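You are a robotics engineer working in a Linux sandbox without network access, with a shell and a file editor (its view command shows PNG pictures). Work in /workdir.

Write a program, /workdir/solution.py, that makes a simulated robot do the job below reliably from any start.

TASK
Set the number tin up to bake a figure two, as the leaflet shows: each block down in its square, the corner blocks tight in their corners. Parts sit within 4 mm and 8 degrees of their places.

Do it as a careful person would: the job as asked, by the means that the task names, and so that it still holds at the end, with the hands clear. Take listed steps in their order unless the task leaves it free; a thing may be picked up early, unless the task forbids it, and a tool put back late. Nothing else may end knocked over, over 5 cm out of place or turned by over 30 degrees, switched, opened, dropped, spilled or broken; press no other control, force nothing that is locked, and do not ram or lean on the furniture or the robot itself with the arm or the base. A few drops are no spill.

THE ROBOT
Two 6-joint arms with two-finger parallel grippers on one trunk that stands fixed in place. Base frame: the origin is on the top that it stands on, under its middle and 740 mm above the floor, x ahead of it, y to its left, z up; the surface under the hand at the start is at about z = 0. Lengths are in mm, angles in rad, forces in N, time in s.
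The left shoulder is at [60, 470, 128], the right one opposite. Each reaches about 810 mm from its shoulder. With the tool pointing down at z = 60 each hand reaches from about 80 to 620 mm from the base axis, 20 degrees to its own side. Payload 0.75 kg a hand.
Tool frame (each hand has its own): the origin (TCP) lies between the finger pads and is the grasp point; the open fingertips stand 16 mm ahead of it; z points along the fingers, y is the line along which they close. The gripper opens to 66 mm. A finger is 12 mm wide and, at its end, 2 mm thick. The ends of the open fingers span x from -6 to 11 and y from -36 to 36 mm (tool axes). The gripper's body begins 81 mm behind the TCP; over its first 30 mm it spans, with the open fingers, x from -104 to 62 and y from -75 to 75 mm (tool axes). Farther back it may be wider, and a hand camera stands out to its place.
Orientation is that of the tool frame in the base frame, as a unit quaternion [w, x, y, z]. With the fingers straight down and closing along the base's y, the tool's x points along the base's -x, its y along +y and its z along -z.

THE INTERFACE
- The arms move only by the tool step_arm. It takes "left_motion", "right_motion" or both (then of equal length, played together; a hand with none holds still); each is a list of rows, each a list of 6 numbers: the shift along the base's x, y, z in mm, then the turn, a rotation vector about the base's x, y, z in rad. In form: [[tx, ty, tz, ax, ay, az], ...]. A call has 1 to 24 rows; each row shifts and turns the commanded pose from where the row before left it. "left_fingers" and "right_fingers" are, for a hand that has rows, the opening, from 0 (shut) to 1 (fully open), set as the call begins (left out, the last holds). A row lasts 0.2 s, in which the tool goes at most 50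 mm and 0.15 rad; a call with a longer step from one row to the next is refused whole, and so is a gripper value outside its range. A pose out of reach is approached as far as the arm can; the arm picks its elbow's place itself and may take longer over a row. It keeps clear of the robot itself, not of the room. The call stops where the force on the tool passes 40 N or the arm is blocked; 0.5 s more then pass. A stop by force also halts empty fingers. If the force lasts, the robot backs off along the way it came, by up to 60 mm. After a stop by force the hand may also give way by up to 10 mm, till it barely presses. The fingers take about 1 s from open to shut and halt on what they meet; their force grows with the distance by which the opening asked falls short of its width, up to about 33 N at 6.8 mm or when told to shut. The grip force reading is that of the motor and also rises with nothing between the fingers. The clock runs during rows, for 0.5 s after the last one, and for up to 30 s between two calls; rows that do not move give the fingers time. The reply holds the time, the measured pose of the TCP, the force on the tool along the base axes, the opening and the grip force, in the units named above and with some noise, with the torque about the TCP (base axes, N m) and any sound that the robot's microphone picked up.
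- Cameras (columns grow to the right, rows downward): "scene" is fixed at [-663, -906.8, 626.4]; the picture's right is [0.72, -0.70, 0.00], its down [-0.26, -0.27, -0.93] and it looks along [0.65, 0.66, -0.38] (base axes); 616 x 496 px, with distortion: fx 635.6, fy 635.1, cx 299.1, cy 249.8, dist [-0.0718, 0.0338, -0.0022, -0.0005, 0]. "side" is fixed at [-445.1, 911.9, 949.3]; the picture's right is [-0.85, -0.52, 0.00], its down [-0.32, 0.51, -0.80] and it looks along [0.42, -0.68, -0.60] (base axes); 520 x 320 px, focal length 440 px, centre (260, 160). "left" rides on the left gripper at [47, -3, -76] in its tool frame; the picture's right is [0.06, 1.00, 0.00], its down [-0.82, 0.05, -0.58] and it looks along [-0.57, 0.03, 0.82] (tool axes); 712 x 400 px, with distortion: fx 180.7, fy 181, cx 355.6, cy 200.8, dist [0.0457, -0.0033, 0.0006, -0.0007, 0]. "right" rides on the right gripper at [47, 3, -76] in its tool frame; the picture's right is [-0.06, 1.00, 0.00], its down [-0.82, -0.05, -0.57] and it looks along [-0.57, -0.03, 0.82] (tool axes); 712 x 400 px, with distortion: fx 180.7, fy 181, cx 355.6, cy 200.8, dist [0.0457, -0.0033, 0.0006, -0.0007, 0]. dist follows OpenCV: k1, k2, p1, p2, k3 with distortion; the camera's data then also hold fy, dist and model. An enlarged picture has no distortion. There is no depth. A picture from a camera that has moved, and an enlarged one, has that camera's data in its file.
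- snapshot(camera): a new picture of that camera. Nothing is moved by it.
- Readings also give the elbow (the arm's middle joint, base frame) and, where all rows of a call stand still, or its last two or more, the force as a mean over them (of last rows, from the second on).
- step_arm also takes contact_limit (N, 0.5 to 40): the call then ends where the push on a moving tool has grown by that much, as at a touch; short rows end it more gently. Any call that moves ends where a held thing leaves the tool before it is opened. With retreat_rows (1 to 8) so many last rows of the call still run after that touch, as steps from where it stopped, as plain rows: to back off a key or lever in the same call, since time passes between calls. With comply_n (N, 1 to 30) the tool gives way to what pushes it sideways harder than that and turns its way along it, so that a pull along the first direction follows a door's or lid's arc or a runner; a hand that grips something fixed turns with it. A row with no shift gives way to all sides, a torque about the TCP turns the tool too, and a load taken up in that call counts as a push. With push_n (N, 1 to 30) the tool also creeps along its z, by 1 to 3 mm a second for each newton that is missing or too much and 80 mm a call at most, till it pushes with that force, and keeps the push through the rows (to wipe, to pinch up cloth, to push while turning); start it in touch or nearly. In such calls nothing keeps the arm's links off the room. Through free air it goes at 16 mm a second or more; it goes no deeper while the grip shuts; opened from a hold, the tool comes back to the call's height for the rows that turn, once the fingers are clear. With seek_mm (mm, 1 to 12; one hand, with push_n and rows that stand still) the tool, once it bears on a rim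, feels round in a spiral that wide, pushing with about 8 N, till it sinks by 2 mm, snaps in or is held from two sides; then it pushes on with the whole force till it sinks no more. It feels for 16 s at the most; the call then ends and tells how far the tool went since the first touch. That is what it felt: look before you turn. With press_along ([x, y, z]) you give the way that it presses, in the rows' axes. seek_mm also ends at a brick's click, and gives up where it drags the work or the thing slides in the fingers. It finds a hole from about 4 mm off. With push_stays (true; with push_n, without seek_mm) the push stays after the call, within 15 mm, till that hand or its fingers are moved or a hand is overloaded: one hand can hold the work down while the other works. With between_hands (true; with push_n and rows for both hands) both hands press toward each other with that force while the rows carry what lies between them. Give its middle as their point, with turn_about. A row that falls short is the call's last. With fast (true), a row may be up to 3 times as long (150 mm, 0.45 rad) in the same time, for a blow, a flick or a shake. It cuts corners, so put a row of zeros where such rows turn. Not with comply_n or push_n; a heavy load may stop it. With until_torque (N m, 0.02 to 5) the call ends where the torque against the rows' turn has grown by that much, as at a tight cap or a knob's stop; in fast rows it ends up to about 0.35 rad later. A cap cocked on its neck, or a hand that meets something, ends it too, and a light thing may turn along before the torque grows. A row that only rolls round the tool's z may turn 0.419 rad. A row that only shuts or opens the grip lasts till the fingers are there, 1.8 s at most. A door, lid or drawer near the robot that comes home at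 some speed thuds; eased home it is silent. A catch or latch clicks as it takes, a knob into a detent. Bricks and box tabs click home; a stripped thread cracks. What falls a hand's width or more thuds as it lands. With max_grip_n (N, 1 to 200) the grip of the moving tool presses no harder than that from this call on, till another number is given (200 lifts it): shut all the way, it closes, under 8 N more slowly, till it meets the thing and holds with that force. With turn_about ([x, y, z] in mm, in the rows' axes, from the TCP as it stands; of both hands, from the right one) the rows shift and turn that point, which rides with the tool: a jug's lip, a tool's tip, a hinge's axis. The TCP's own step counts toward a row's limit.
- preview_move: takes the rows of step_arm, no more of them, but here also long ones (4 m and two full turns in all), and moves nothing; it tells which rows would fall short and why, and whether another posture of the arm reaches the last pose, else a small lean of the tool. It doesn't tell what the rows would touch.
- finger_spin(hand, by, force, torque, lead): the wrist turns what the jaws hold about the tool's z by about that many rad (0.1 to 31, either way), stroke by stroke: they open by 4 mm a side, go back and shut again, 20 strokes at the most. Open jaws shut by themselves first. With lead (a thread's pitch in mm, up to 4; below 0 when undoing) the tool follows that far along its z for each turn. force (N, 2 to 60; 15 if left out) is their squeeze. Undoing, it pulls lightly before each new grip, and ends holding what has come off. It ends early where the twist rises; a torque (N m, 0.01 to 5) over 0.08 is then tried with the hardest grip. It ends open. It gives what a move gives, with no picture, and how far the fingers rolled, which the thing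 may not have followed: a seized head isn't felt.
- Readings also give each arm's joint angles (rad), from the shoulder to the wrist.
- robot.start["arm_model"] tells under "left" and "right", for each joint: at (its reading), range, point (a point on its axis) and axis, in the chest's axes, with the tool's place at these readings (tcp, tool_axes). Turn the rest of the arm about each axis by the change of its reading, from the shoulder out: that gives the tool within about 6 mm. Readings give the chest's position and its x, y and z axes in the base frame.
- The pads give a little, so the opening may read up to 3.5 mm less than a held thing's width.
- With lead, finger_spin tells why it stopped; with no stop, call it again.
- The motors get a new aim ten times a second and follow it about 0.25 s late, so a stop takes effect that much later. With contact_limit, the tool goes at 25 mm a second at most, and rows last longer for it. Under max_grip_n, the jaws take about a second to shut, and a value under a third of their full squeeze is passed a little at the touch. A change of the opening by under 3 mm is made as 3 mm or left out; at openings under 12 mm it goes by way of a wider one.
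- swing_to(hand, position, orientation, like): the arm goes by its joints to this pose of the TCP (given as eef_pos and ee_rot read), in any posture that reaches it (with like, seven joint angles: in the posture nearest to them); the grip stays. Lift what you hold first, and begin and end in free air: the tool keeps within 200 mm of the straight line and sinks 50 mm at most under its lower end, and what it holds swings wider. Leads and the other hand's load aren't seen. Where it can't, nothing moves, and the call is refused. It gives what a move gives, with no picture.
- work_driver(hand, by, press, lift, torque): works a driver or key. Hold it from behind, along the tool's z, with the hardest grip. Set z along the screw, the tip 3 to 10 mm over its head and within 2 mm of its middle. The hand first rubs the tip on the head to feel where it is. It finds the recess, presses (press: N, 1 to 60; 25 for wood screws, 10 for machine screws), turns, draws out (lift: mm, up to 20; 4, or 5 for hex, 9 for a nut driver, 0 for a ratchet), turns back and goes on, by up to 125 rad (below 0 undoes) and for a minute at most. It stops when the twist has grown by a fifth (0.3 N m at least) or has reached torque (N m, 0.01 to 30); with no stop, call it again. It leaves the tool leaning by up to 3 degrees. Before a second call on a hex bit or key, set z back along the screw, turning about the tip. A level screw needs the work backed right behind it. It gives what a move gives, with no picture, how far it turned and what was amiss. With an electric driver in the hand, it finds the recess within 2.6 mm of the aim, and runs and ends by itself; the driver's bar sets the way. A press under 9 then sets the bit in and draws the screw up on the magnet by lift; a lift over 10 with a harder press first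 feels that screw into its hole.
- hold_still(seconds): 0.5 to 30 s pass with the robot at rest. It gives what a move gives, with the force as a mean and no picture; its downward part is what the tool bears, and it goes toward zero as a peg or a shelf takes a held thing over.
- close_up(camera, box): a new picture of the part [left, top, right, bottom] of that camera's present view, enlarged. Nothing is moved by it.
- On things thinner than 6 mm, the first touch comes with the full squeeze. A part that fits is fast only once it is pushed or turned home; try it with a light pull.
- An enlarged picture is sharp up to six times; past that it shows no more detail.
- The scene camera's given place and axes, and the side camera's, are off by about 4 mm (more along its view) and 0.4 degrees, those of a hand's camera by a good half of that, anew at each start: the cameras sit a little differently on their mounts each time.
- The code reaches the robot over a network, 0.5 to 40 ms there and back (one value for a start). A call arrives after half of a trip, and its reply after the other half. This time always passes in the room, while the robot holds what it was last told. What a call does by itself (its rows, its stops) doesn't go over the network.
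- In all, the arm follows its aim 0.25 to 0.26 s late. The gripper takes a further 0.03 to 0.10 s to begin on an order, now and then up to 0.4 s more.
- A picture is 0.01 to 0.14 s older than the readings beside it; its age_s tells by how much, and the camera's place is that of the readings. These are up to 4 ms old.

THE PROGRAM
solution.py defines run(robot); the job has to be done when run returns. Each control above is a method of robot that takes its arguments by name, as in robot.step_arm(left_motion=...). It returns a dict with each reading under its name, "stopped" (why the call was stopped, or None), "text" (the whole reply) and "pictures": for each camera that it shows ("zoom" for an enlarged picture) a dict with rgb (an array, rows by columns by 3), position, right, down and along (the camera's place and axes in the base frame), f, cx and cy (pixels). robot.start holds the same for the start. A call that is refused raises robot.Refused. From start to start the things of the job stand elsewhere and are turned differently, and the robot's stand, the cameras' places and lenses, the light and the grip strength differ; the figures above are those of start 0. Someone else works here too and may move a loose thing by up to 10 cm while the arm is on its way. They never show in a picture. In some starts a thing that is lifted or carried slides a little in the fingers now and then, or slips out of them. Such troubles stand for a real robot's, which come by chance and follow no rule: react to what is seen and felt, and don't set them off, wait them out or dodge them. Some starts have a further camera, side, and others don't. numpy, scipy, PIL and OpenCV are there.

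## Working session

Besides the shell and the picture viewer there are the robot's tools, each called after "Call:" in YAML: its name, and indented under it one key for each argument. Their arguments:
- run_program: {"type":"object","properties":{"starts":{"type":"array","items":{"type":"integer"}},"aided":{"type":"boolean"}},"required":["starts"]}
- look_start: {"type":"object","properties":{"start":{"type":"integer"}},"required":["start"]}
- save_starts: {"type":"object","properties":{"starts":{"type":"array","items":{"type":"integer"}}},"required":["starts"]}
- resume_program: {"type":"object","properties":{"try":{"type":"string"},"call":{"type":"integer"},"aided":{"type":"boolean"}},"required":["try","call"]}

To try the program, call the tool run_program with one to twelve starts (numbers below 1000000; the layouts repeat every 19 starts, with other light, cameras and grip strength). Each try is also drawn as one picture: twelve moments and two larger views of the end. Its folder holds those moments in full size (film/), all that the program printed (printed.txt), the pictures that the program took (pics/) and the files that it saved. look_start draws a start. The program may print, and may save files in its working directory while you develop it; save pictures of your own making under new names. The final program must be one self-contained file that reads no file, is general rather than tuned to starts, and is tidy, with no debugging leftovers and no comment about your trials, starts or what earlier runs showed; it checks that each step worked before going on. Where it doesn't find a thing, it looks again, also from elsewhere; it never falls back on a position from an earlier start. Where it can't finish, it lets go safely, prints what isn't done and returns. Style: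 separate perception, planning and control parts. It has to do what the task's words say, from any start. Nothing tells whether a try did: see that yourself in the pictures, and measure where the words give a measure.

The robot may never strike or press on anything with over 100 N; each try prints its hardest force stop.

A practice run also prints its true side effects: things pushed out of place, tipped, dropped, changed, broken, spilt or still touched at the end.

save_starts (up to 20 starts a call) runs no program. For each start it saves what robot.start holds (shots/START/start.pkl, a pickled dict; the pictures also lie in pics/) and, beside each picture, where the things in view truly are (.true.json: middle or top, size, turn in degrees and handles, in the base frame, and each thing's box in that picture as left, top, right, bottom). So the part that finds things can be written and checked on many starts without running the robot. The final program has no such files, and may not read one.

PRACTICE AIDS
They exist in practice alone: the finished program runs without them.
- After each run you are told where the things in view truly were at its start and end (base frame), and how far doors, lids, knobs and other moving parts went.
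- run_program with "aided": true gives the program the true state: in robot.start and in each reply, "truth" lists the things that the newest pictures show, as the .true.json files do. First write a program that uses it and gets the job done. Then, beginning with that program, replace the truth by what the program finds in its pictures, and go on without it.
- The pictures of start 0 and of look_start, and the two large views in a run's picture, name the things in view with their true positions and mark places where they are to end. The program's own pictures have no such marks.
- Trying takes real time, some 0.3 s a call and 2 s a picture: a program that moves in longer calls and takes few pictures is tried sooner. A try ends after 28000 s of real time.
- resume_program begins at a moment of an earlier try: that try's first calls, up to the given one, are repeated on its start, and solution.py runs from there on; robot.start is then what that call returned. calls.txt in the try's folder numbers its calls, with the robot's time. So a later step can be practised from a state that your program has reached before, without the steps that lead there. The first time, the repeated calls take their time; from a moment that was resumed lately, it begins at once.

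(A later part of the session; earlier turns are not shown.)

```bash
cd /workdir/dev; cat p0_base.py p1_shapes.py; cat t70.py; cat t69.py
```

```text
"""Sets the number tin up for a figure two with two arms and their hand cameras.

Lengths are in mm and angles in rad. A pose is a 4 x 4 matrix. The parts of this file:
geometry, the things' shapes, perception, planning, control, and the job itself.
"""
from dataclasses import astuple, dataclass
from functools import cached_property, lru_cache
from itertools import chain, product

import cv2
import numpy as np
from scipy.ndimage import gaussian_filter1d, grey_opening
from scipy.spatial import ConvexHull
from scipy.spatial.transform import Rotation

# ======================================================================================
# Geometry
# ======================================================================================

X, Y, Z = np.eye(3)
DEG = np.pi / 180


def length(v):
    return np.linalg.norm(v, axis=-1)


def dot(a, b):
    return np.sum(a * b, -1)


def unit(v):
    return np.asarray(v, float) / np.maximum(length(v), 1e-12)[..., None]


def turn(vector):
    """The rotation matrix of a rotation vector."""
    return Rotation.from_rotvec(vector).as_matrix()


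def about(axis, angles):
    """The rotation about an axis by an angle, or a stack of them."""
    return turn(np.multiply.outer(angles, axis))


def turn_vector(matrix):
    return Rotation.from_matrix(matrix).as_rotvec()


def angle_between(a, b):
    return np.arccos(np.clip(dot(unit(a), unit(b)), -1, 1))


def turn_between(a, b):
    """The smallest rotation that takes direction a to direction b."""
    return turn(unit(np.cross(a, b) + 1e-9 * X) * angle_between(a, b))


def wrap(angle, period=2 * np.pi):
    return (angle + period / 2) % period - period / 2


def pose(position=(0, 0, 0), rotation=np.eye(3)):
    """One pose, or a stack of them if positions or rotations are stacked."""
    stack = np.broadcast_shapes(np.shape(position)[:-1], np.shape(rotation)[:-2])
    result = np.zeros(stack + (4, 4))
    result[..., :3, :3], result[..., :3, 3], result[..., 3, 3] = rotation, position, 1
    return result


def flat_pose(x, y, z, yaw):
    return pose((x, y, z), turn(Z * yaw))


def inverse(t):
    return np.linalg.inv(t)


def rotate(t, vectors):
    return np.asarray(vectors, float) @ np.swapaxes(t[..., :3, :3], -1, -2)


def apply(t, points):
    """Points of a pose's frame in the outer frame; a stack of poses gives a stack of them."""
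    return rotate(t, points) + (t[..., None, :3, 3] if np.ndim(points) > 1 else t[..., :3, 3])


def shifted(t, shift):
    return pose(t[..., :3, 3] + shift, t[..., :3, :3])


def turned(t, spin, pivot):
    """Pose t turned by a rotation vector about a point."""
    return pose(pivot - turn(spin) @ pivot, turn(spin)) @ t


def yaw_of(t):
    return float(np.arctan2(t[1, 0] - t[0, 1], t[0, 0] + t[1, 1]))


def tilt_of(t):
    return angle_between(t[..., :3, 2], Z)


def difference(a, b):
    """The shift and the turn (a rotation vector) that take pose a to pose b."""
    return b[:3, 3] - a[:3, 3], turn_vector(b[:3, :3] @ a[:3, :3].T)


def blend(a, b, share):
    shift, spin = difference(a, b)
    return pose(a[:3, 3] + share * shift, turn(share * spin) @ a[:3, :3])


def grid(*axes):
    return np.stack(np.meshgrid(*axes, indexing="ij"), -1).reshape(-1, len(axes)).astype(float)


def spaced(a, b, step, margin=0.0):
    """Points along the segment from a to b that keep a margin from its ends."""
    a, b = np.asarray(a, float), np.asarray(b, float)
    count = max(2, round((length(b - a) - 2 * margin) / step) + 1)
    return a + np.linspace(margin, length(b - a) - margin, count)[:, None] * unit(b - a)


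def compass(count):
    """Level unit vectors, evenly spread."""
    angles = np.arange(count) * 2 * np.pi / count
    return np.c_[np.cos(angles), np.sin(angles), np.zeros(count)]


class Solid:
    """The convex hull of some corners."""

    def __init__(self, corners):
        self.corners = np.asarray(corners, float)
        planes = np.unique(np.round(ConvexHull(self.corners).equations, 4) + 0.0, axis=0)
        self.normals, self.offsets = planes[:, :3], -planes[:, 3]

    @classmethod
    def prism(cls, outline, low, high):
        return cls([(p[0], p[1], z) for z in (low, high) for p in outline])

    @classmethod
    def box(cls, xs, ys, zs):
        return cls(grid(xs, ys, zs))

    def distance(self, points):
        """A lower bound of the points' distance from the solid, below 0 inside it."""
        return np.max(points @ self.normals.T - self.offsets, -1)

    def hides(self, eye, points, grow):
        """Whether the solid, grown on all sides, lies between the eye and each point."""
        rate = (points - eye) @ self.normals.T
        rate[np.abs(rate) < 1e-9] = 1e-9
        crossing = (self.offsets + grow - self.normals @ eye) / rate
        enter = np.max(np.where(rate < 0, crossing, 0.0), -1)
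        leave = np.min(np.where(rate > 0, crossing, 1.0), -1)
        return enter < leave

    def edges(self):
        """Each edge as its two ends and the normals of the two faces that meet in it."""
        on_face = np.abs(self.corners @ self.normals.T - self.offsets) < 0.1
        for i, j in zip(*np.triu_indices(len(self.corners), 1)):
            faces = self.normals[on_face[i] & on_face[j]]
            if len(faces) == 2:
                yield self.corners[i], self.corners[j], faces[0], faces[1]

    @cached_property
    def wire(self):
        """Points along all edges."""
        return np.unique(np.vstack([spaced(a, b, 12) for a, b, _, _ in self.edges()]), axis=0)


# ======================================================================================
# Shapes
# ======================================================================================

PITCH = 52.0            # of the tin's squares
TIN_FLOOR = 4.0         # heights above the table
TIN_RIB = 5.5
TIN_RIM = 50.0
BOARD_TOP = 8.0         # of the boards that the blocks come on
BOARD_HALF = 100.0
BLOCK_HALF = 25.5
BLOCK_FOOT = 6.4        # heights above a block's underside
BLOCK_TOP = 45.4
KNOB_TOP = 65.3
KNOB_RADIUS = 7.5
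FINGER_TIP = 16.0       # ahead of the TCP
FULL_OPENING = 66.0
PAD = np.array([3.0, 0.0, 8.0])     # where the fingers hold a knob's middle, in the tool's frame

# How a line of a shape shows in a picture.
EDGE = 0                # any change of colour
CURVE = 1               # the same, but only where it is the shape's outline
SHADE = 2               # dark inside and light outside
RIM = 3                 # the same, but only where it is the shape's outline
RIDGE = 4               # a thin light line


class Shape:
    """Solids that fill a thing, and points along the lines that it shows in a picture.

    Each line is (points, tangents, one face's normal, the other's, rounding radius, kind).
    """

    def __init__(self, solids, lines):
        self.solids = solids
        self.corners = np.vstack([solid.corners for solid in solids])
        self.middle = solids[0].corners.mean(0)
        self.points, self.tangents, self.first, self.second = (
            np.vstack([np.broadcast_to(line[i], line[0].shape) for line in lines])
            for i in range(4))
        self.radii, self.kinds = (
            np.concatenate([np.full(len(line[0]), line[i]) for line in lines]) for i in (4, 5))

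    def facing(self, eyes):
        """Which line points show from each eye, and which of them are on the outline."""
        first, second = (eyes @ normals.T > dot(normals, self.points)
                         for normals in (self.first, self.second))
        outline = first != second
        shows = first | second | (self.kinds == SHADE)
        return np.where(np.isin(self.kinds, (CURVE, RIM)), outline, shows), outline

    def lines_from(self, eye):
        """Points, tangents, outward directions, kinds and outline flags of what the eye sees."""
        shows, outline = self.facing(eye)
        middle = self.first + self.second
        axis = self.points - (self.radii / (1 + dot(self.first, self.second)))[:, None] * middle
        grazing = unit(np.cross(axis - eye, self.tangents))
        grazing *= np.sign(dot(grazing, middle))[:, None]
        outward = np.where(outline[:, None], grazing, unit(middle))
        points = axis + self.radii[:, None] * outward
        for solid in self.solids:
            shows &= (self.kinds == RIM) | ~solid.hides(eye, points, -0.4)
        return tuple(a[shows] for a in (points, self.tangents, outward, self.kinds, outline))


def lines_of(solid, step, margin, radius=0.0, wanted=lambda a, b: True):
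    return [(spaced(a, b, step, min(margin, length(b - a) / 3)), unit(b - a), n, m, radius, EDGE)
            for a, b, n, m in solid.edges() if wanted(a, b)]


class BlockShape(Shape):
    """A block on an inset foot with a knob on top. Its origin is its square's middle, below."""

    def __init__(self, name, tint, outline, foot, knob, turns):
        self.name, self.tint = name, tint
        self.knob = np.array([*knob, 0.0])
        self.symmetries = pose(rotation=about(Z, np.arange(turns) * 2 * np.pi / turns))
        self.body = Solid.prism(outline, BLOCK_FOOT, BLOCK_TOP)
        foot, ring = Solid.prism(foot, 0, BLOCK_FOOT), compass(16)
        head = Solid.prism(self.knob + KNOB_RADIUS * ring, 51.5, 64)
        neck = Solid.prism(self.knob + 5.75 * ring, BLOCK_TOP, KNOB_TOP)
        lines = lines_of(self.body, 3.3, 4, 0.5)
        lines += lines_of(foot, 5, 5, 0.5, lambda a, b: a[2] == b[2] == 0)
        around = np.cross(Z, ring)
        lines += [(self.knob + 6 * ring + KNOB_TOP * Z, around, Z, unit(ring + Z), 0, EDGE),
                  (self.knob + KNOB_RADIUS * ring + 64 * Z, around, unit(ring + Z), ring, 0, EDGE),
                  (self.knob + KNOB_RADIUS * ring + 51.5 * Z, around, -Z, ring, 0, CURVE),
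                  (self.knob + 5.75 * ring + BLOCK_TOP * Z, around, ring, ring, 0, EDGE)]
        lines += [(spaced(a, b, 3, 1.5), Z, n, m, KNOB_RADIUS, CURVE)
                  for a, b, n, m in head.edges() if a[2] != b[2]]
        super().__init__([self.body, foot, head, neck], lines)
        self.wire = np.vstack([self.body.wire, foot.wire, head.corners[::4]])
        self.inside = np.vstack([self.middle + 0.75 * (self.body.corners - self.middle),
                                 self.knob + 57 * Z])

    def nearest_twin(self, at, other):
        """Of the poses that look the same as this one, the nearest to another, and its angle to it."""
        twins = at @ self.symmetries
        angles = length(turn_vector(twins[:, :3, :3] @ other[:3, :3].T))
        return twins[np.argmin(angles)], angles.min()

    def resting_attitudes(self, count):
        """The rotations that set it on its foot and on each side, turned all round the upright."""
        spins = about(Z, np.arange(count) * 2 * np.pi / count)
        return [spins @ turn_between(down, -Z)
                for down in (-Z, *(n for n in self.body.normals if abs(n[2]) < 0.5))]


def square_shape():
    corners = grid((-1, 1), (-1, 1))
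    return BlockShape("square", 1, BLOCK_HALF * corners, 24.0 * corners, (0, 0), 4)


def corner_shape():
    """Half a square, with its right angle at (-x, -y)."""
    outline = [(-25.4, -25.4), (24.8, -25.4), (-25.4, 24.8)]
    foot = [(-24, -24), (21.4, -24), (-24, 21.4)]
    return BlockShape("corner", -1, outline, foot, (-10.4, -10.4), 1)


def tin_shape():
    """The tin's x runs from the figure's foot to its head; its origin is on the table."""
    half = np.array([2.5, 1.5, 0]) * PITCH
    solids, lines = [], []
    for out in compass(4).round():
        along = np.cross(Z, out)
        middle, side = out * half, along * half
        solids.append(Solid([middle + a * out + b * (side + 4 * along) + c * Z
                             for a, b, c in grid((0, 4), (-1, 1), (0, TIN_RIM))]))
        wall = spaced(middle - side, middle + side, 4, 5)
        lines += [(wall - 0.8 * out + (TIN_FLOOR + 0.6) * Z, along, -out, -out, 0, SHADE),
                  (wall + 4.9 * out + TIN_RIM * Z, along, out, Z, 2, RIM)]
    for across, along, count in ((X, Y, 5), (Y, X, 3)):
        for i in range(1, count):
            middle = (i - count / 2) * PITCH * across + TIN_RIB * Z
            rib = spaced(middle - along * half, middle + along * half, 4, 4)
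            lines.append((rib, along, Z, Z, 0, RIDGE))
    return Shape(solids, lines)


def leaflet_shape():
    """A sheet that leans back, toward +x, on a prop; its origin is the middle of its foot."""
    stand = Solid([(x, y, z) for y in (-210, 210) for x, z in ((0, 0), (134, 265), (193, 0))])
    return Shape([stand], lines_of(stand, 10, 10, 0, lambda a, b: max(a[0], b[0]) < 150))


def board_shape():
    """A square board; its origin is its middle, on the table."""
    slab = Solid.box((-BOARD_HALF, BOARD_HALF), (-BOARD_HALF, BOARD_HALF), (0, BOARD_TOP))
    return Shape([slab], lines_of(slab, 6, 6, 0, lambda a, b: a[2] == b[2] > 0))


@lru_cache
def fingers_shape(opening):
    """Both fingers in the tool's frame. Sections are x from, x to, y from, y to and z."""
    taper = ((-2, 8.5, 0, 1.5, FINGER_TIP), (-22, 20, 5, 23, -37))
    belly = ((-22, 21, 5, 23, -37), (-25, 26, 5, 24, -43), (-25, 26, 5, 24, -50),
             (-20, 20, 5, 28, -76))
    outline = (((8.4, 1.1, FINGER_TIP), (11.9, 11.9, -4), X),
               ((8.4, 0.1, FINGER_TIP), (-1.6, 0.1, FINGER_TIP), -Y),
               ((-1.6, 0.1, FINGER_TIP), (-8.8, 2.1, -4), -Y))
    solids, lines, out = [], [], Y * opening / 2
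    for side in ((1, 1, 1), (1, -1, 1)):
        solids += [Solid([(out + (x, y, s[4])) * side for s in part for x in s[:2] for y in s[2:4]])
                   for part in (taper, belly)]
        for a, b, normal in outline:
            a, b, normal = (out + a) * side, (out + b) * side, normal * side
            lines.append((spaced(a, b, 1.5, 2), unit(b - a), normal, normal, 0, SHADE))
    return Shape(solids, lines)


SQUARE, CORNER = square_shape(), corner_shape()
TIN, LEAFLET, BOARD = tin_shape(), leaflet_shape(), board_shape()


@dataclass(eq=False)
class Thing:
    shape: Shape
    pose: np.ndarray

    @property
    def middle(self):
        return apply(self.pose, self.shape.middle)

    @property
    def lowest(self):
        return apply(self.pose, self.shape.corners)[:, 2].min()

    def distance(self, points):
        local = apply(inverse(self.pose), points)
        return np.min([solid.distance(local) for solid in self.shape.solids], 0)

    def hides(self, eye, points, grow):
        back = inverse(self.pose)
        eye, points = apply(back, eye), apply(back, points)
        return np.any([solid.hides(eye, points, grow) for solid in self.shape.solids], 0)

from t68 import *
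def top(sc,txt,extra=()):
    im=np.full((270,420,3),255,np.uint8); P=lambda p:np.round(np.c_[210+1.5*p[:,0],140-1.5*p[:,1]]).astype(np.int32)
    cv2.polylines(im,[P(np.array([[-130,-78],[130,-78],[130,78],[-130,78.]]))],True,(0,0,0),2)
    for b in sc.blocks:
        for s in b.shape.solids[:3]:
            for a,c,_,_ in s.edges():
                q=apply(sc.in_tin(b.pose),np.array([a,c])); cv2.line(im,*map(tuple,P(q).tolist()),(150,150,0) if b is sc.blocks[-1] else (180,150,220),1,cv2.LINE_AA)
    for pts in extra:
        for u in P(apply(inverse(sc.tin.pose),pts)): cv2.circle(im,tuple(u.tolist()),1,(0,0,255),-1)
    cv2.putText(im,txt,(5,15),0,0.5,(0,0,0),1); return im
if __name__=='__main__':
  ims=[]
  for i in map(int,sys.argv[1].split(',')):
    hands,sc,b,place,k,j=case(i); G=tight_grasps_of(CORNER); tools=b.pose@G.tools
    ok=(angle_between(tools[:,:3,2],-Z)<66*DEG)&np.isfinite(np.minimum(*[h.strain(tools) for h in hands]))
    G=G[ok]; tools=tools[ok]
    room=np.min([gripper_room(t,G.openings,sc.obstacles(b),4) for t in (tools,backed(tools,30),backed(tools,70))],0); m=np.argmax(room)
    pts=gripper_points(tools[m],G.openings[m]); 
    ims.append(top(sc,f'{i} room {room[m]:.1f} w {G.widths[m]} lean {angle_between(tools[m][:3,2],-Z)/DEG:.0f}',[pts[pts[:,2]<55]]))
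  cv2.imwrite('/tmp/v.png',mont(ims,4))
from t68 import *
def one(i):
    hands,sc,b,place,k,j=case(i)
    st=cheapest_start(hands,sc,[b]).cost
    T=lambda:cheapest_start(hands,sc,[b],None,tight_grasps_of)
    t=T() if np.isinf(st) else None; tight=t.cost if t else 0
    sc.blocks=[b]; alone=T().cost if np.isinf(tight) else 0
    return i,k,j,st,tight,alone,t.grasp.widths if t else 0
if __name__=='__main__':
    t0=time.time(); print(len(grasps_of(CORNER).costs),len(grasps_of(SQUARE).costs),len(tight_grasps_of(CORNER).costs),time.time()-t0)
    with Pool(2) as p: R=np.array(p.map(one,range(int(sys.argv[1]))))
    r=R[R[:,1]>=4]; print(len(r),'no grasp',np.isinf(r[:,3]).sum(),'no tight',np.isinf(r[:,4]).sum(),'none alone',np.isinf(r[:,5]).sum(),'by knob',np.sum(np.isfinite(r[:,4])&(r[:,6]==15)))
    print('tight',R[np.isinf(R[:,4]),0].astype(int).tolist()); print('alone',R[np.isinf(R[:,5]),0].astype(int).tolist())
```

```bash
cd /workdir/dev; cat t68.py; cat t61.py | head -40; cat ed.py; tail -n 120 ../runs/024_start4009/log.txt | cut -c1-160 | head -5; grep -n "Trying\|cost\|nudge" ../runs/024_start4009/log.txt | cut -c1-150 | head -60
```

```text
from t61 import *
from multiprocessing import Pool
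RUNS=['024_start4009','024_start4010','024_start4012','024_start4015','024_start4027','024_start4021']
def free(block,things):
    w=apply(block.pose,block.shape.wire)
    return room_around(w,things,-100).min()>0.3 and all(block.distance(apply(t.pose,t.shape.wire)).min()>0.3 for t in things if t.shape is not TIN)
def case(i):
    rng=np.random.default_rng(i); run=RUNS[i%len(RUNS)]; hands,sc=scene_at(run,looks(run),20)
    k=rng.choice(8,p=np.array([1,1,1,1,3,2,3,2])/14); shape=FIGURE_TWO[k].shape
    sc.blocks=[Thing(p.shape,sc.tin.pose@p.pose) for p in FIGURE_TWO[:k]]; sc.placed=dict(zip(FIGURE_TWO,sc.blocks))
    A=shape.resting_attitudes(72)[1:]; things=[sc.tin,*sc.blocks]
    while True:
        j=rng.integers(len(A)); R=A[j][rng.integers(72)]
        z=4.5-np.min(R[2]@shape.corners.T); at=pose((rng.uniform(-130,130),rng.uniform(-78,78),z),R)
        inside=lambda at:np.all(np.abs(apply(at,shape.corners)[:,:2])<(130,78))
        ok=lambda at:inside(at) and free(Thing(shape,sc.tin.pose@at),things)
        if ok(at): break
    for _ in range(rng.integers(3)):
        d=compass(4)[rng.integers(4)]
        for _ in range(20):
            if ok(shifted(at,d)): at=shifted(at,d)
    b=Thing(shape,sc.tin.pose@at); sc.blocks.append(b)
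    return hands,sc,b,FIGURE_TWO[k],k,j
def one(i):
    hands,sc,b,place,k,j=case(i)
    st=cheapest_start(hands,sc,[b]); full=plan_start(hands,sc,[b],place) if np.isfinite(st.cost) and len(sys.argv)>2 else st
    others=sc.blocks[:-1]; sc.blocks=[b]; alone=cheapest_start(hands,sc,[b]).cost if not np.isfinite(st.cost) else 0
    return i,k,j,st.cost,full.cost,alone
if __name__=='__main__':
    with Pool(2) as p: R=np.array(p.map(one,range(int(sys.argv[1]))))
    for name,m in (('square',R[:,1]<4),('corner',R[:,1]>=4)):
        r=R[m]; print(name,len(r),'no grasp',np.isinf(r[:,3]).sum(),'no route',np.isinf(r[:,4]).sum(),'none alone',np.isinf(r[:,5]).sum(),'cost',np.percentile(r[np.isfinite(r[:,3]),3],[25,50,75,95]).round(1))
    print(R[np.isinf(R[:,4])][:,[0,1,2,3,5]].round().tolist())
from devlib import *
import re,io,contextlib
s0=start(0)
def scene_at(run,L,n):
    hands=[Hand(side,s0['arm_model'][side],np.array(s0['chest position'])) for side in ('right','left')]
    K=sorted(L); k=[x for x in K if x>n][0]
    for h in hands:
        l=[L[x] for x in K if L[x]['side']==h.side and x<=k][-1]; h.bias.sag,h.bias.rise,h.bias.offset=l['bias']
    _,sc,_=replay(run,L[k]); sc.fixtures=robot_itself(hands); s=int(run.split('start')[1])
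    sc.boards=[Thing(BOARD,flat_pose(*t['centre'][:2],0,t['yaw']*DEG)) for t in truth(s) if 'board' in t['name']]
    return hands,sc
if __name__=='__main__':
  for d in sorted(glob.glob(f'/workdir/runs/{sys.argv[1]}/log.txt')):
    run=d.split('/')[3]; L=looks(run); pic=0; done=set()
    for l in open(d):
        if l.startswith('    [pic'): pic=int(l[9:-2])
        m=re.match(r'(\w+ \w+ corner): (\w+) cost ([\d.inf]+) width [\d.]+ tilt (\d+)',l)
        if m and re.search(sys.argv[2],m.group(1)) and m.group(1) not in done:
            done.add(m.group(1)); place=[p for p in FIGURE_TWO if p.name==m.group(1)][0]
            hands,sc=scene_at(run,L,pic); st=plan_start(hands,sc,sc.loose(CORNER),place)
            load=Thing(CORNER,inverse(st.grasp.tools)); sc.drop(st.block)
            pl=plan_delivery(hands,sc,st.hand,load,float(st.grasp.widths),place)
            tool=sc.tin.pose@place.pose@st.grasp.tools
            lines=lines_in_sight(tool,sc.tin,[Thing(CORNER,sc.tin.pose@place.pose),*[b for b in sc.blocks if sc.holds(b.middle)]])
            best={h.side[0]:round(insert_costs(h,place,grasps_of(CORNER),sc,None).min(),1) for h in hands}
            print(run[9:],m.group(1)[:-7],'was',m.group(2)[0],m.group(3),m.group(4),'now',st.hand.side[0],round(st.cost,1),round(angle_between(st.grasp.tools[:3,2],-Z)/DEG),
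              f'direct lines {lines:.0f}' if pl and pl[1] is None else pl and ('stop',pl[1][:3,3].round(),round(tilt_of(pl[1])/DEG),sc.holds(pl[1][:3,3])),str(best).replace('np.float64',''))
def sub(f,a,b,n=1):
    s=open(f).read(); assert s.count(a)==n,(f,a,s.count(a)); open(f,'w').write(s.replace(a,b))
def between(f,a,b,new):
    s=open(f).read(); i=s.index(a); j=s.index(b,i) if b else len(s); open(f,'w').write(s[:i]+new+s[j:])
    [pic 813]
    [pic 815]
      unseen corner [ 153. -185.   20.] tilt 87 shown 0.32 again True
    [pic 817]
    [pic 820]
31:upper left square: left cost 0.4 width 15.0 tilt 0 from [269. 242.  37.] leaning 1 
80:upper middle square: left cost 0.3 width 15.0 tilt 0 from [369. 372.  36.] leaning 1 
128:lower right square: left cost 0.5 width 15.0 tilt 0 from [287. 345.  35.] leaning 1 
176:lower middle square: left cost 0.6 width 15.0 tilt 10 from [177. 227.  32.] leaning 15 
181:Trying again: the square is no longer where it was.
184:lower middle square: left cost 0.3 width 15.0 tilt 0 from [119. 183.  27.] leaning 1 
232:top left corner: right cost 12.1 width 15.0 tilt 10 from [ 387. -295.   36.] leaning 1 
262:top left corner: left cost 9.6 width 15.0 tilt 10 from [277. -16.  32.] leaning 7 
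327:top right corner: right cost 4.8 width 15.0 tilt 15 from [ 332. -200.   31.] leaning 1 
379:middle left corner: right cost 11.9 width 15.0 tilt 10 from [  24. -244.   32.] leaning 1 
410:middle left corner: left cost 4.7 width 15.0 tilt 0 from [178.  73.  33.] leaning 8 
426:Trying again: a move was stopped: stopped in row 1 (left hand): the held thing left the tool; the commanded pose is now the measured one.
488:Trying again: no square block is to be found.
505:middle left corner: left cost 29.2 width 45.4 tilt 90 from [278.  70.  41.] leaning 80 
517:Trying again: a move was stopped: stopped in row 8 (left hand): the held thing left the tool; the commanded pose is now the measured one.
534:middle left corner: right cost inf width 15.0 tilt 60 from [286.  67.  24.] leaning 90 
538:middle left corner: right cost inf width 15.0 tilt 60 from [286.  66.  24.] leaning 90 
539:   nudge [295.  17.  36.] [-12.  46.  -0.]
547:middle left corner: right cost inf width 15.0 tilt 60 from [275.  93.  22.] leaning 91 
548:   nudge [275.  43.  33.] [-0. 48.  0.]
557:middle left corner: left cost 28.0 width 45.4 tilt 90 from [272. 124.  21.] leaning 91 
563:Trying again: the hand has no room at the corner.
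564:middle left corner: left cost 28.7 width 45.4 tilt 90 from [280. 125.  22.] leaning 90 
571:Trying again: the hand has no room at the corner.
572:middle left corner: left cost 0.0 width 15.0 tilt 0 from [231.  72.  39.] leaning 4 ASIDE
600:middle left corner: right cost inf width 15.0 tilt 60 from [273. 131.  22.] leaning 90 
601:   nudge [284. 190.  33.] [-12. -46.   0.]
606:Trying again: the corner is no longer where it was.
691:upper left square: left cost 0.0 width 15.0 tilt 0 from [330.  65.  30.] leaning 0 ASIDEASIDE
723:upper left square: reseat by left cost 1.4
790:upper middle square: left cost 1.0 width 15.0 tilt 0 from [151. 225.  26.] leaning 1 
850:lower middle square: left cost 0.4 width 15.0 tilt 0 from [248. 250.  42.] leaning 1 
899:middle left corner: right cost inf width 15.0 tilt 60 from [271. 129.  21.] leaning 90 
903:middle left corner: right cost inf width 15.0 tilt 60 from [272. 126.  22.] leaning 90 
904:   nudge [272.  66.  33.] [ 0. 48.  0.]
913:middle left corner: right cost inf width 15.0 tilt 60 from [271. 156.  22.] leaning 90 
914:   nudge [271. 106.  34.] [-0. 48.  0.]
923:middle left corner: left cost 18.6 width 15.0 tilt 60 from [363. -81.  29.] leaning 90 
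927:Trying again: the hand has no room at the corner.
949:middle left corner: left cost 5.8 width 15.0 tilt 15 from [398. 191.  35.] leaning 24 
955:Trying again: the corner is no longer where it was.
973:middle left corner: right cost inf width 15.0 tilt 60 from [266. 182.  20.] leaning 90 
977:middle left corner: right cost inf width 15.0 tilt 60 from [268. 183.  22.] leaning 90 
978:   nudge [268. 123.  33.] [ 0. 48.  0.]
987:middle left corner: right cost 26.7 width 45.4 tilt 90 from [357. -88.  16.] leaning 91 
1007:Trying again: a move was stopped: stopped in row 6 (right hand): the held thing left the tool; the commanded pose is now the measured one.
1010:middle left corner: left cost 27.3 width 15.0 tilt 75 from [387. -72.  18.] leaning 94 
1014:Trying again: the corner is no longer where it was.
1034:middle left corner: right cost inf width 15.0 tilt 60 from [261. 208.  20.] leaning 90 
1039:middle left corner: right cost inf width 15.0 tilt 60 from [270. 209.  21.] leaning 90 
1040:Trying again: no hand can take or push the corner.
1056:middle left corner: right cost inf width 15.0 tilt 60 from [263. 208.  23.] leaning 90 
1057:Trying again: no hand can take or push the corner.
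1074:middle left corner: right cost inf width 15.0 tilt 60 from [259. 207.  19.] leaning 90 
1075:   nudge [259. 257.  31.] [ -0. -48.   0.]
1083:middle left corner: left cost 28.5 width 45.4 tilt 90 from [259. 169.  19.] leaning 90 
1087:Trying again: the corner is no longer where it was.
1105:middle left corner: right cost inf width 15.0 tilt 60 from [265. 171.  21.] leaning 90 
1109:middle left corner: right cost inf width 15.0 tilt 60 from [267. 170.  22.] leaning 90 
1110:   nudge [267. 110.  33.] [ 0. 48.  0.]
```

```bash
cd /workdir/dev; sed -n '424,450p' ../runs/024_start4009/log.txt | cut -c1-150; echo ...; sed -n '480,536p' ../runs/024_start4009/log.txt | cut -c1-150
```

```text
      held worth 0.83 moved [-0.3 -1.   2.3] [-0.5  1.2 -0. ]
   to its place
Trying again: a move was stopped: stopped in row 1 (left hand): the held thing left the tool; the commanded pose is now the measured one.
    [pic 273]
      tin hits 358 support 0.98 moved [-3.8  0.4  0.4] [-0.2 -0.3  0.6]
        worths [0.87 0.8  0.79 0.82 0.75]
      seat upper left square: [-0.7  0.4 -0.1] [ 0.  -0.2  0.2]
        worths [0.96 0.75 0.95 0.95 0.96]
      seat upper middle square: [ 0.1 -0.4 -0.1] [ 0.1  0.1 -0.3]
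        worths [0.94 0.92 0.91 0.91]
      seat lower right square: [ 0.5 -0.2 -0.1] [ 0.   0.1 -0.3]
        worths [0.3  0.3  0.31 0.32]
        worths [0.92 0.93 0.93 0.93 0.95]
      seat top left corner: [ 0.5 -0.3 -0. ] [-0.  -0.1  0.1]
        worths [0.92 0.93 0.93 0.94 0.74]
      seat top right corner: [-1.3 -0.6 -0. ] [-0.1 -0.1 -0.2]
      square at [229.  39.  30.] worth 0.30 moved [ 0.2  1.  -0.7] [ 1.4 -0.6 -0.1]
      unseen square [229.  39.  30.] tilt 0 shown 1.00 again False
      new corner [278.  69.  41.] tilt 79
    [pic 275]
    [pic 277]
    [pic 281]
      corner at [366. -90.  19.] worth 0.62 moved [-4.9 -6.4 -4.8] [-1.5  3.  -1. ]
      unseen corner [361. -96.  16.] tilt 93 shown 1.00 again True
    [pic 285]
    [pic 287]
    [pic 291]
...
        worths [0.8  0.81 0.81 0.89]
      seat top right corner: [-2.3 -0.1  1.8] [ 0.1 -0.  -0.2]
      corner at [278.  62.  41.] worth 0.85 moved [ 0.1  0.2 -0.3] [ 0.2 -0.4 -0.1]
      new square [230.  29.  31.] tilt 2
    [pic 333]
      tin hits 202 support 0.97 moved [0.2 2.5 0.1] [-0.1 -0.4 -0.4]
        worths [0.74 0.7  0.6  0.66]
      seat lower middle square: [-0.2 -0.5 -0.3] [-0.  -0.1  0.2]
Trying again: no square block is to be found.
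    [pic 336]
      tin hits 332 support 0.97 moved [1.7 4.4 0. ] [-0.2 -0.3  0.1]
        worths [0.85 0.62 0.76 0.78 0.75]
      seat upper left square: [-0.9  0.3 -0.1] [ 0.  -0.1  0. ]
        worths [0.92 0.93 0.93 0.93 0.93]
      seat upper middle square: [ 0.  -0.5 -0.1] [ 0.1  0.1 -0.5]
        worths [0.92 0.93 0.9  0.92 0.92]
      seat lower right square: [ 0.5 -0.1 -0.1] [ 0.   0.1 -0.4]
        worths [0.87 0.84 0.86 0.82 0.86]
      seat top left corner: [ 0.5 -0.4 -0. ] [ 0.  -0.1  0.1]
        worths [0.92 0.93 0.95 0.94 0.94]
      seat top right corner: [-1.3 -0.8 -0.1] [-0.1 -0.2 -0.2]
        worths [0.81 0.86 0.88 0.89]
      seat lower middle square: [0.8 0.9 0.8] [ 1.3 -0.8  0.1]
      corner at [278.  70.  41.] worth 0.83 moved [0.  0.3 1. ] [ 0.9 -0.  -0. ]
      unseen corner [377. -72.  16.] tilt 93 shown 0.25 again True
middle left corner: left cost 29.2 width 45.4 tilt 90 from [278.  70.  41.] leaning 80 
    [pic 339]
      tin hits 124 support 0.89 moved [-2.8  0.1 -2.7] [ 1.6  1.4 -1.9]
      corner at [279.  66.  41.] worth 0.92 moved [-0.4 -0.7 -1. ] [-1.6  0.8 -0.3]
    [pic 341]
      tin hits 66 support 0.91 moved [-0.7  0.8 -0. ] [ 0.2 -0.1 -0.3]
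      corner at [278.  67.  41.] worth 0.88 moved [0.3 0.1 0. ] [-0.  -0.4  0.1]
    [pic 343]
      tin hits 43 support 0.92 moved [-0.5  0.3  0.4] [-0.1  0.  -0.1]
      corner at [278.  67.  41.] worth 0.84 moved [ 0.1 -0.  -0.1] [ 0.  -0.1 -0. ]
   grasp miss [0.3 0.3 0.7]
   width 43.6
Trying again: a move was stopped: stopped in row 8 (left hand): the held thing left the tool; the commanded pose is now the measured one.
    [pic 347]
      tin hits 346 support 0.98 moved [1.9 1.8 0.1] [-0.2 -0.3  2.2]
        worths [0.87 0.64 0.78 0.77 0.79]
      seat upper left square: [-0.8  0.3 -0.1] [ 0.  -0.1  0. ]
        worths [0.86 0.75 0.84 0.85 0.85]
      seat upper middle square: [ 0.2 -0.5 -0.1] [ 0.1 -0.  -0.6]
        worths [0.92 0.93 0.92 0.94 0.93]
      seat lower right square: [ 0.5 -0.1 -0.1] [ 0.   0.1 -0.4]
        worths [0.9  0.93 0.91 0.91 0.91]
      seat top left corner: [ 0.5 -0.4 -0. ] [ 0.  -0.1  0.1]
        worths [0.93 0.92 0.93 0.94 0.89]
      seat top right corner: [-1.3 -0.7 -0. ] [-0.1 -0.2 -0.2]
        worths [0.8  0.85 0.85 0.85]
      seat lower middle square: [ 0.  -0.4 -0.1] [ 0.1 -0.2  1. ]
      unseen corner [377. -72.  16.] tilt 93 shown 0.19 again True
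      new corner [286.  67.  24.] tilt 90
middle left corner: right cost inf width 15.0 tilt 60 from [286.  67.  24.] leaning 90 
    [pic 349]
      tin hits 246 support 1.00 moved [ 1.9 -0.1  2.3] [ 0.1 -0.9 -0. ]
```

```bash
cd /workdir/dev; cat p2_see.py
```

```text
# ======================================================================================
# Perception
# ======================================================================================

TINT_LIMIT = 0.06       # a block's colour begins here
DARK = 22               # below this brightness a picture tells neither colours nor edges for sure
SOFT_EDGE = 1.7         # by how many mm the shading may shift a rounded edge within the outline
DIRECTIONS = 8          # of the edges that a search tells apart


def sample(image, pixels):
    """The image's values at fractional pixels, which come in an array of rows."""
    pixels = pixels.astype(np.float32)
    return cv2.remap(image, pixels[..., 0], pixels[..., 1], cv2.INTER_LINEAR,
                     borderMode=cv2.BORDER_REPLICATE)


class Bias:
    """By how much a hand is really off what its motors tell.

    sag turns it and rise lifts it in the base frame; offset shifts its fingers before its camera.
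    """

    def __init__(self):
        self.sag, self.rise, self.offset = np.eye(3), 0.0, np.zeros(3)
        self.levelled_at = None     # the reading at which sag and rise were last found
        self.first = None           # what they were found to be the first time

    def true(self, reading):
        """Where the fingers are at a reading of the tool's pose."""
        return pose(reading[..., :3, 3] + self.rise * Z,
                    self.sag @ reading[..., :3, :3]) @ pose(self.offset)

    def as_read(self, tool):
        tool = tool @ pose(-self.offset)
        return pose(tool[..., :3, 3] - self.rise * Z, self.sag.T @ tool[..., :3, :3])

    def doubt(self, reading):
        """0 where the hand was last levelled, and up to 1 far from there."""
        if self.levelled_at is None:
            return 1.0
        shift, spin = difference(self.levelled_at, reading)
        return min(length(shift) / 250 + length(spin) / 1.5, 1.0)

    def level(self, reading, seen):
        """Takes up that a thing seen at this pose stands level on the table; returns its pose."""
        before_hand = inverse(self.true(reading)) @ seen
        self.sag = turn_between(seen[:3, 2], Z) @ self.sag
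        self.rise -= (self.true(reading) @ before_hand)[2, 3]
        self.levelled_at, self.first = reading, self.first or (self.sag, self.rise)
        return self.true(reading) @ before_hand

    def forget(self):
        """Goes back to what was found the first time."""
        if self.first:
            (self.sag, self.rise), self.levelled_at = self.first, None


class View:
    """A picture of a hand's camera, with where the hand and its fingers were."""

    def __init__(self, picture, reading, opening, bias, white=None):
        axes = np.c_[picture["right"], picture["down"], picture["along"]]
        camera = pose(picture["position"], Rotation.from_matrix(axes).as_matrix())
        self.mount = inverse(reading) @ camera
        self.reading, self.opening, self.bias = reading, opening, bias
        self.focal = np.array([picture["f"], picture.get("fy", picture["f"])])
        self.centre = np.array([picture["cx"], picture["cy"]])
        self.distortion = picture.get("dist")
        self.rgb = np.asarray(picture["rgb"], np.float32)
        self.size = np.array(self.rgb.shape[1::-1])
        self.white = self.find_white() if white is None else white
        self.locate()

    def locate(self):
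        """Places tool and camera by what is now known of the hand's bias."""
        self.tool = self.bias.true(self.reading)
        self.camera = self.tool @ pose(-self.bias.offset) @ self.mount
        self.eye = self.camera[:3, 3]
        self.fingers = Thing(fingers_shape(round(self.opening)), self.tool)
        self.free = ~self.cover([self.fingers], round(self.focal[0] / 60))

    def find_white(self):
        """The colour that grey things have in this picture."""
        colours = self.rgb[::3, ::3].reshape(-1, 3) + 1
        light = colours.mean(1)
        plain = (np.ptp(colours, axis=1) < 0.25 * light) & (light > 60) & (light < 240)
        return np.median(colours[plain] / light[plain, None], 0) if plain.any() else np.ones(3)

    @cached_property
    def tint(self):
        """Above 0 where the picture is pink, below 0 where it is teal. Bright colours come out pale."""
        red, green, _ = cv2.split(cv2.GaussianBlur(self.rgb / self.white, (0, 0), 0.8))
        return ((red - green) / (np.minimum(red + green, 280) + 30)).astype(np.float32)

    @cached_property
    def vivid(self):
        """The pixels that can show nothing grey."""
        return np.abs(self.tint) > 2.5 * TINT_LIMIT

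    @cached_property
    def brightness(self):
        return cv2.GaussianBlur(self.rgb, (0, 0), 1.0).max(2)

    @cached_property
    def edge_distances(self):
        """For each direction, how many pixels away the nearest edge of that direction is."""
        smooth = cv2.GaussianBlur(self.rgb, (0, 0), 1.0)
        across, down = cv2.Sobel(smooth, -1, 1, 0), cv2.Sobel(smooth, -1, 0, 1)
        edges = cv2.Canny(across.astype(np.int16), down.astype(np.int16), 10, 22, L2gradient=True)
        slope = np.arctan2(2 * dot(across, down), dot(across, across) - dot(down, down)) / 2
        step = np.pi / DIRECTIONS
        return np.array([cv2.distanceTransform(
            np.uint8((edges == 0) | (np.abs(wrap(slope + np.pi / 2 - i * step, np.pi)) > step)),
            cv2.DIST_L2, 3) for i in range(DIRECTIONS)])

    def project(self, points):
        local = (points - self.eye) @ self.camera[:3, :3]
        flat = local[..., :2] / np.maximum(local[..., 2:], 1e-3)
        if self.distortion is not None:
            k1, k2, p1, p2, _ = self.distortion
            x, y = flat[..., 0], flat[..., 1]
            r = np.minimum(x * x + y * y, 6.5)
            gain = 1 + k1 * r + k2 * r * r
            flat = np.stack([x * gain + 2 * p1 * x * y + p2 * (r + 2 * x * x),
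                             y * gain + 2 * p2 * x * y + p1 * (r + 2 * y * y)], -1)
        return flat * self.focal + self.centre

    def scale(self, point):
        """Pixels to the mm at a point."""
        return self.focal[0] / max((point - self.eye) @ self.camera[:3, 2], 30.0)

    def frames(self, pixels, margin=3):
        return np.all((pixels >= margin) & (pixels < self.size - 1 - margin), -1)

    def cells(self, pixels):
        """The rows and columns to look pixels up with."""
        whole = np.clip(pixels + 0.5, 0, self.size - 1).astype(int)
        return whole[..., 1], whole[..., 0]

    def sees(self, points, obstacles=()):
        seen = self.frames(self.project(points))
        for thing in (self.fingers, *obstacles):
            if seen.any():
                seen[seen] = ~thing.hides(self.eye, points[seen], 1.0 if thing is self.fingers else 0.3)
        return seen

    def would_show(self, points, obstacles):
        """Whether a block at each of these points would be near enough and in full view."""
        clear = np.all([self.sees(points + 30 * way) for way in compass(4)], 0)
        return clear & self.sees(points, obstacles) & (length(points - self.eye) < 500)

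    def cover(self, things, grow=0):
        """The pixels that these things take up, with a margin of so many more."""
        mask = np.zeros(self.size[::-1], np.uint8)
        for thing in things:
            for solid in thing.shape.solids:
                points = apply(thing.pose, solid.wire)
                points = points[(points - self.eye) @ self.camera[:3, 2] > 5]
                if len(points) > 2:
                    pixels = np.clip(self.project(points), -20000, 20000).round().astype(np.int32)
                    cv2.fillConvexPoly(mask, cv2.convexHull(pixels), 1)
        return cv2.dilate(mask, np.ones((2 * grow + 1,) * 2, np.uint8)) > 0


@dataclass
class Fit:
    """A thing's pose as a picture shows it."""
    pose: np.ndarray
    hits: int           # line points that lie on a line of the picture
    support: float      # their share of those that should show

    @property
    def merit(self):
        return self.hits * self.support


@dataclass
class Matches:
    """Points on a shape's lines, and where across those lines a picture has them."""
    points: np.ndarray
    across: np.ndarray      # directions in the picture
    gaps: np.ndarray        # pixels along those
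    found: np.ndarray
    weights: np.ndarray     # less on lines that are seen end on or lie in the dark
    reach: np.ndarray       # pixels that were searched

    def __add__(self, other):
        return Matches(*map(np.concatenate, zip(astuple(self), astuple(other)))) if other else self


def match_lines(view, shape, at, obstacles, reach):
    """Looks across each line of a shape at this pose, reach mm far, for its picture."""
    lines = shape.lines_from(apply(inverse(at), view.eye))
    points = apply(at, lines[0])
    seen = view.frames(view.project(points)) if obstacles is None else view.sees(points, obstacles)
    if shape is TIN:
        seen &= ~view.vivid[view.cells(view.project(points))] & ((lines[3] != RIM) | (reach < 2.3))
    if not seen.any():
        return None
    points, (_, tangents, outward, kinds, outline) = points[seen], (a[seen] for a in lines)
    pixels, scale = view.project(points), view.scale(points.mean(0))
    run = (view.project(points + 0.3 * rotate(at, tangents)) - pixels) / 0.3
    along = unit(run)
    across = along[:, ::-1] * (-1, 1)
    inward = dot(view.project(points + 0.3 * rotate(at, outward)) - pixels, across) < 0
    across[inward] *= -1

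    soft = (kinds == EDGE) & ~outline
    reach = np.maximum(2.0, scale * np.where(soft, max(reach, SOFT_EDGE), reach))
    step = 0.5 if reach.max() < 7 else 1.0
    rims = kinds == RIM         # the light streaks on them are wiped out, gleam pixels to each side
    gleam = 1.3 * view.scale(points[rims].mean(0)) if rims.any() else 0
    span = np.ceil(reach.max() + 4 + gleam)
    offsets = np.arange(-span, span + 0.1, step)
    track = pixels[:, None] + across[:, None] * offsets[:, None]
    colours = np.mean([sample(view.rgb, track + side * along[:, None]) for side in (-1, 0, 1)], 0)
    colours[rims] = grey_opening(colours[rims], (1, 2 * round(gleam / step) + 1, 1))
    slopes = gaussian_filter1d(colours, 0.9 / step, 1, order=1) / step
    response = np.where(np.isin(kinds, (SHADE, RIM))[:, None], slopes.mean(2), length(slopes) / 1.5)
    ridges, width = kinds == RIDGE, max(1.1, 0.6 * scale) / step
    response[ridges] = -gaussian_filter1d(colours[ridges].mean(2), width, 1, order=2) * width ** 2
    found, favour = response > 1.5, 1
    if isinstance(shape, BlockShape):
        response = np.sqrt(response)
        tints = shape.tint * sample(view.tint, track)
        fading = -gaussian_filter1d(np.clip(tints, 0, 2.5 * TINT_LIMIT), 1.2 / step, 1, order=1) / step
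        favour = 1 + 100 * (outline & (reach > 3))[:, None] * np.maximum(fading, 0) / np.maximum(response, 1)
        # An outline lies where the block's colour ends, not beyond a dark gap.
        colour = gaussian_filter1d(shape.tint * (colours / view.white) @ (1, -1, 0), 0.7 / step, 1)
        kept = np.roll(colour / np.maximum(np.maximum.accumulate(colour, 1), 4), round(2 / step), 1)
        kept = np.where(outline[:, None], np.clip(kept / 0.6, 0, 1), 1)
        favour = favour * kept
        found &= np.roll(tints > TINT_LIMIT / 2, round(2 / step), 1) & (kept > 0.2)
    found &= (response >= np.roll(response, 1, 1)) & (response >= np.roll(response, -1, 1))
    distance = offsets / reach[:, None]
    worth = np.where(found & (np.abs(distance) <= 1), response * favour, 0)
    rows, best = np.arange(len(points)), np.argmax(worth * np.exp(-0.5 * distance ** 2), 1)
    before, peak, after = (response[rows, best + i] for i in (-1, 0, 1))
    between = np.clip(0.5 * (before - after) / np.minimum(before - 2 * peak + after, -1e-6), -1, 1)
    found = worth[rows, best] > 0
    lit = found | (sample(view.brightness, track[:, np.abs(offsets) <= 4]).max(1) > DARK)
    weights = np.clip(length(run) / scale, 0.2, 1) * np.where(lit, 1, 0.2)
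    return Matches(points, across, offsets[best] + step * between, found, weights, reach)


def fit_shape(view, shape, guess, obstacles, reach, leeway, riders=()):
    """Moves a shape from a guessed pose till its lines lie on those of the picture.

    reach (mm) is how far the lines are first looked for. leeway tells how far the guess may
    be off: in mm along, and in rad about, the base's three axes. With obstacles None, not
    even the fingers count as hiding anything. riders are things in the shape's frame that
    go along with it and help with their lines.
    """
    at, stiffness = guess, np.diag(1 / np.asarray(leeway, float) ** 2)
    middle = shape.points.mean(0)
    for stage in (*(reach * 0.6 ** np.arange(np.log(1.2 / reach) / np.log(0.6))), 1.0, 0.8):
        aboard = [Thing(rider.shape, at @ rider.pose) for rider in riders]
        lines = own = match_lines(view, shape, at, obstacles + aboard if aboard else obstacles, stage)
        if own is None:
            return Fit(at, 0, 0.0)
        for rider in aboard:
            others = [Thing(shape, at), *obstacles, *(other for other in aboard if other is not rider)]
            lines = lines + match_lines(view, rider.shape, rider.pose, others, stage)
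        pivot = apply(at, middle)
        pixels, slack = view.project(lines.points), lines.reach / 4
        pull = np.stack([dot(view.project(lines.points + 0.1 * axis) - pixels, lines.across)
                         for axis in np.eye(3)], -1) / 0.1
        rows = np.c_[pull, np.cross(lines.points - pivot, pull)]
        moved = np.r_[pivot - apply(guess, middle), difference(guess, at)[1]]
        misses = lines.gaps / 2
        for _ in range(6):
            weights = lines.found * lines.weights / (slack ** 2 + misses ** 2) / 2
            change = np.linalg.solve(rows.T @ (rows * weights[:, None]) + stiffness,
                                     rows.T @ (weights * lines.gaps) - stiffness @ moved)
            misses = lines.gaps - rows @ change
        at = shifted(turned(at, change[3:], pivot), change[:3])
    hits = own.weights @ (own.found & (np.abs(misses) < 2 * slack)[:len(own.found)])
    return Fit(at, round(hits), hits / own.weights.sum())


def line_scores(view, shape, poses, blocked, tolerance, every=4):
    """For each pose, how many line points have an edge of the picture near, and how many show."""
    points, tangents = shape.points[::every], shape.tangents[::every]
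    near, showing = np.zeros((2, len(poses)))
    for i in range(0, len(poses), 2000):
        some = poses[i:i + 2000]
        eyes = np.einsum("nji,nj->ni", some[:, :3, :3], view.eye - some[:, :3, 3])
        pixels = view.project(apply(some, points))
        run = view.project(apply(some, points + tangents)) - pixels
        direction = np.round(np.arctan2(run[..., 1], run[..., 0]) * DIRECTIONS / np.pi).astype(int)
        cells = view.cells(pixels)
        shows = shape.facing(eyes)[0][:, ::every] & view.frames(pixels) & ~blocked[cells]
        limit = max(2.0, tolerance * view.scale(some[:, :3, 3].mean(0)))
        distance = view.edge_distances[(direction % DIRECTIONS, *cells)]
        near[i:i + 2000] = np.sum(shows * np.maximum(1 - distance / limit, 0), 1)
        showing[i:i + 2000] = shows.sum(1)
    return near, showing


def best_apart(poses, scores, points, count, apart):
    """The best poses, of which no two put all the points within so many mm of each other."""
    order = np.argsort(-scores)[:4000]
    placed, chosen = apply(poses[order], points), []
    while len(order) and len(chosen) < count:
        chosen.append(poses[order[0]])
        far = length(placed - placed[0]).max(1) > apart
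        order, placed = order[far], placed[far]
    return chosen


def find_flat(view, shape, places, yaws, obstacles, tolerance, leeway):
    """Searches for a thing that stands level on the table at one of these places."""
    spots = np.c_[places, np.zeros(len(places))]
    poses = pose(spots[:, None], about(Z, yaws)[None]).reshape(-1, 4, 4)
    blocked = ~view.free | view.vivid | view.cover(obstacles)
    near, showing = line_scores(view, shape, poses, blocked, tolerance, len(shape.points) // 100)
    guesses = best_apart(poses, near / (showing + 20), shape.corners, 8, 2 * tolerance)
    fits = [fit_shape(view, shape, guess, obstacles, 2 * tolerance, leeway) for guess in guesses]
    return polished(view, shape, best_fit(fits), obstacles, leeway)


def best_fit(fits):
    return max(fits, key=lambda fit: fit.merit)


def polished(view, shape, fit, obstacles, leeway):
    """A fit made anew from where it ended, for as long as that makes it better."""
    while (again := fit_shape(view, shape, fit.pose, obstacles, 6, leeway)).merit > 1.03 * fit.merit:
        fit = again
    return fit
```

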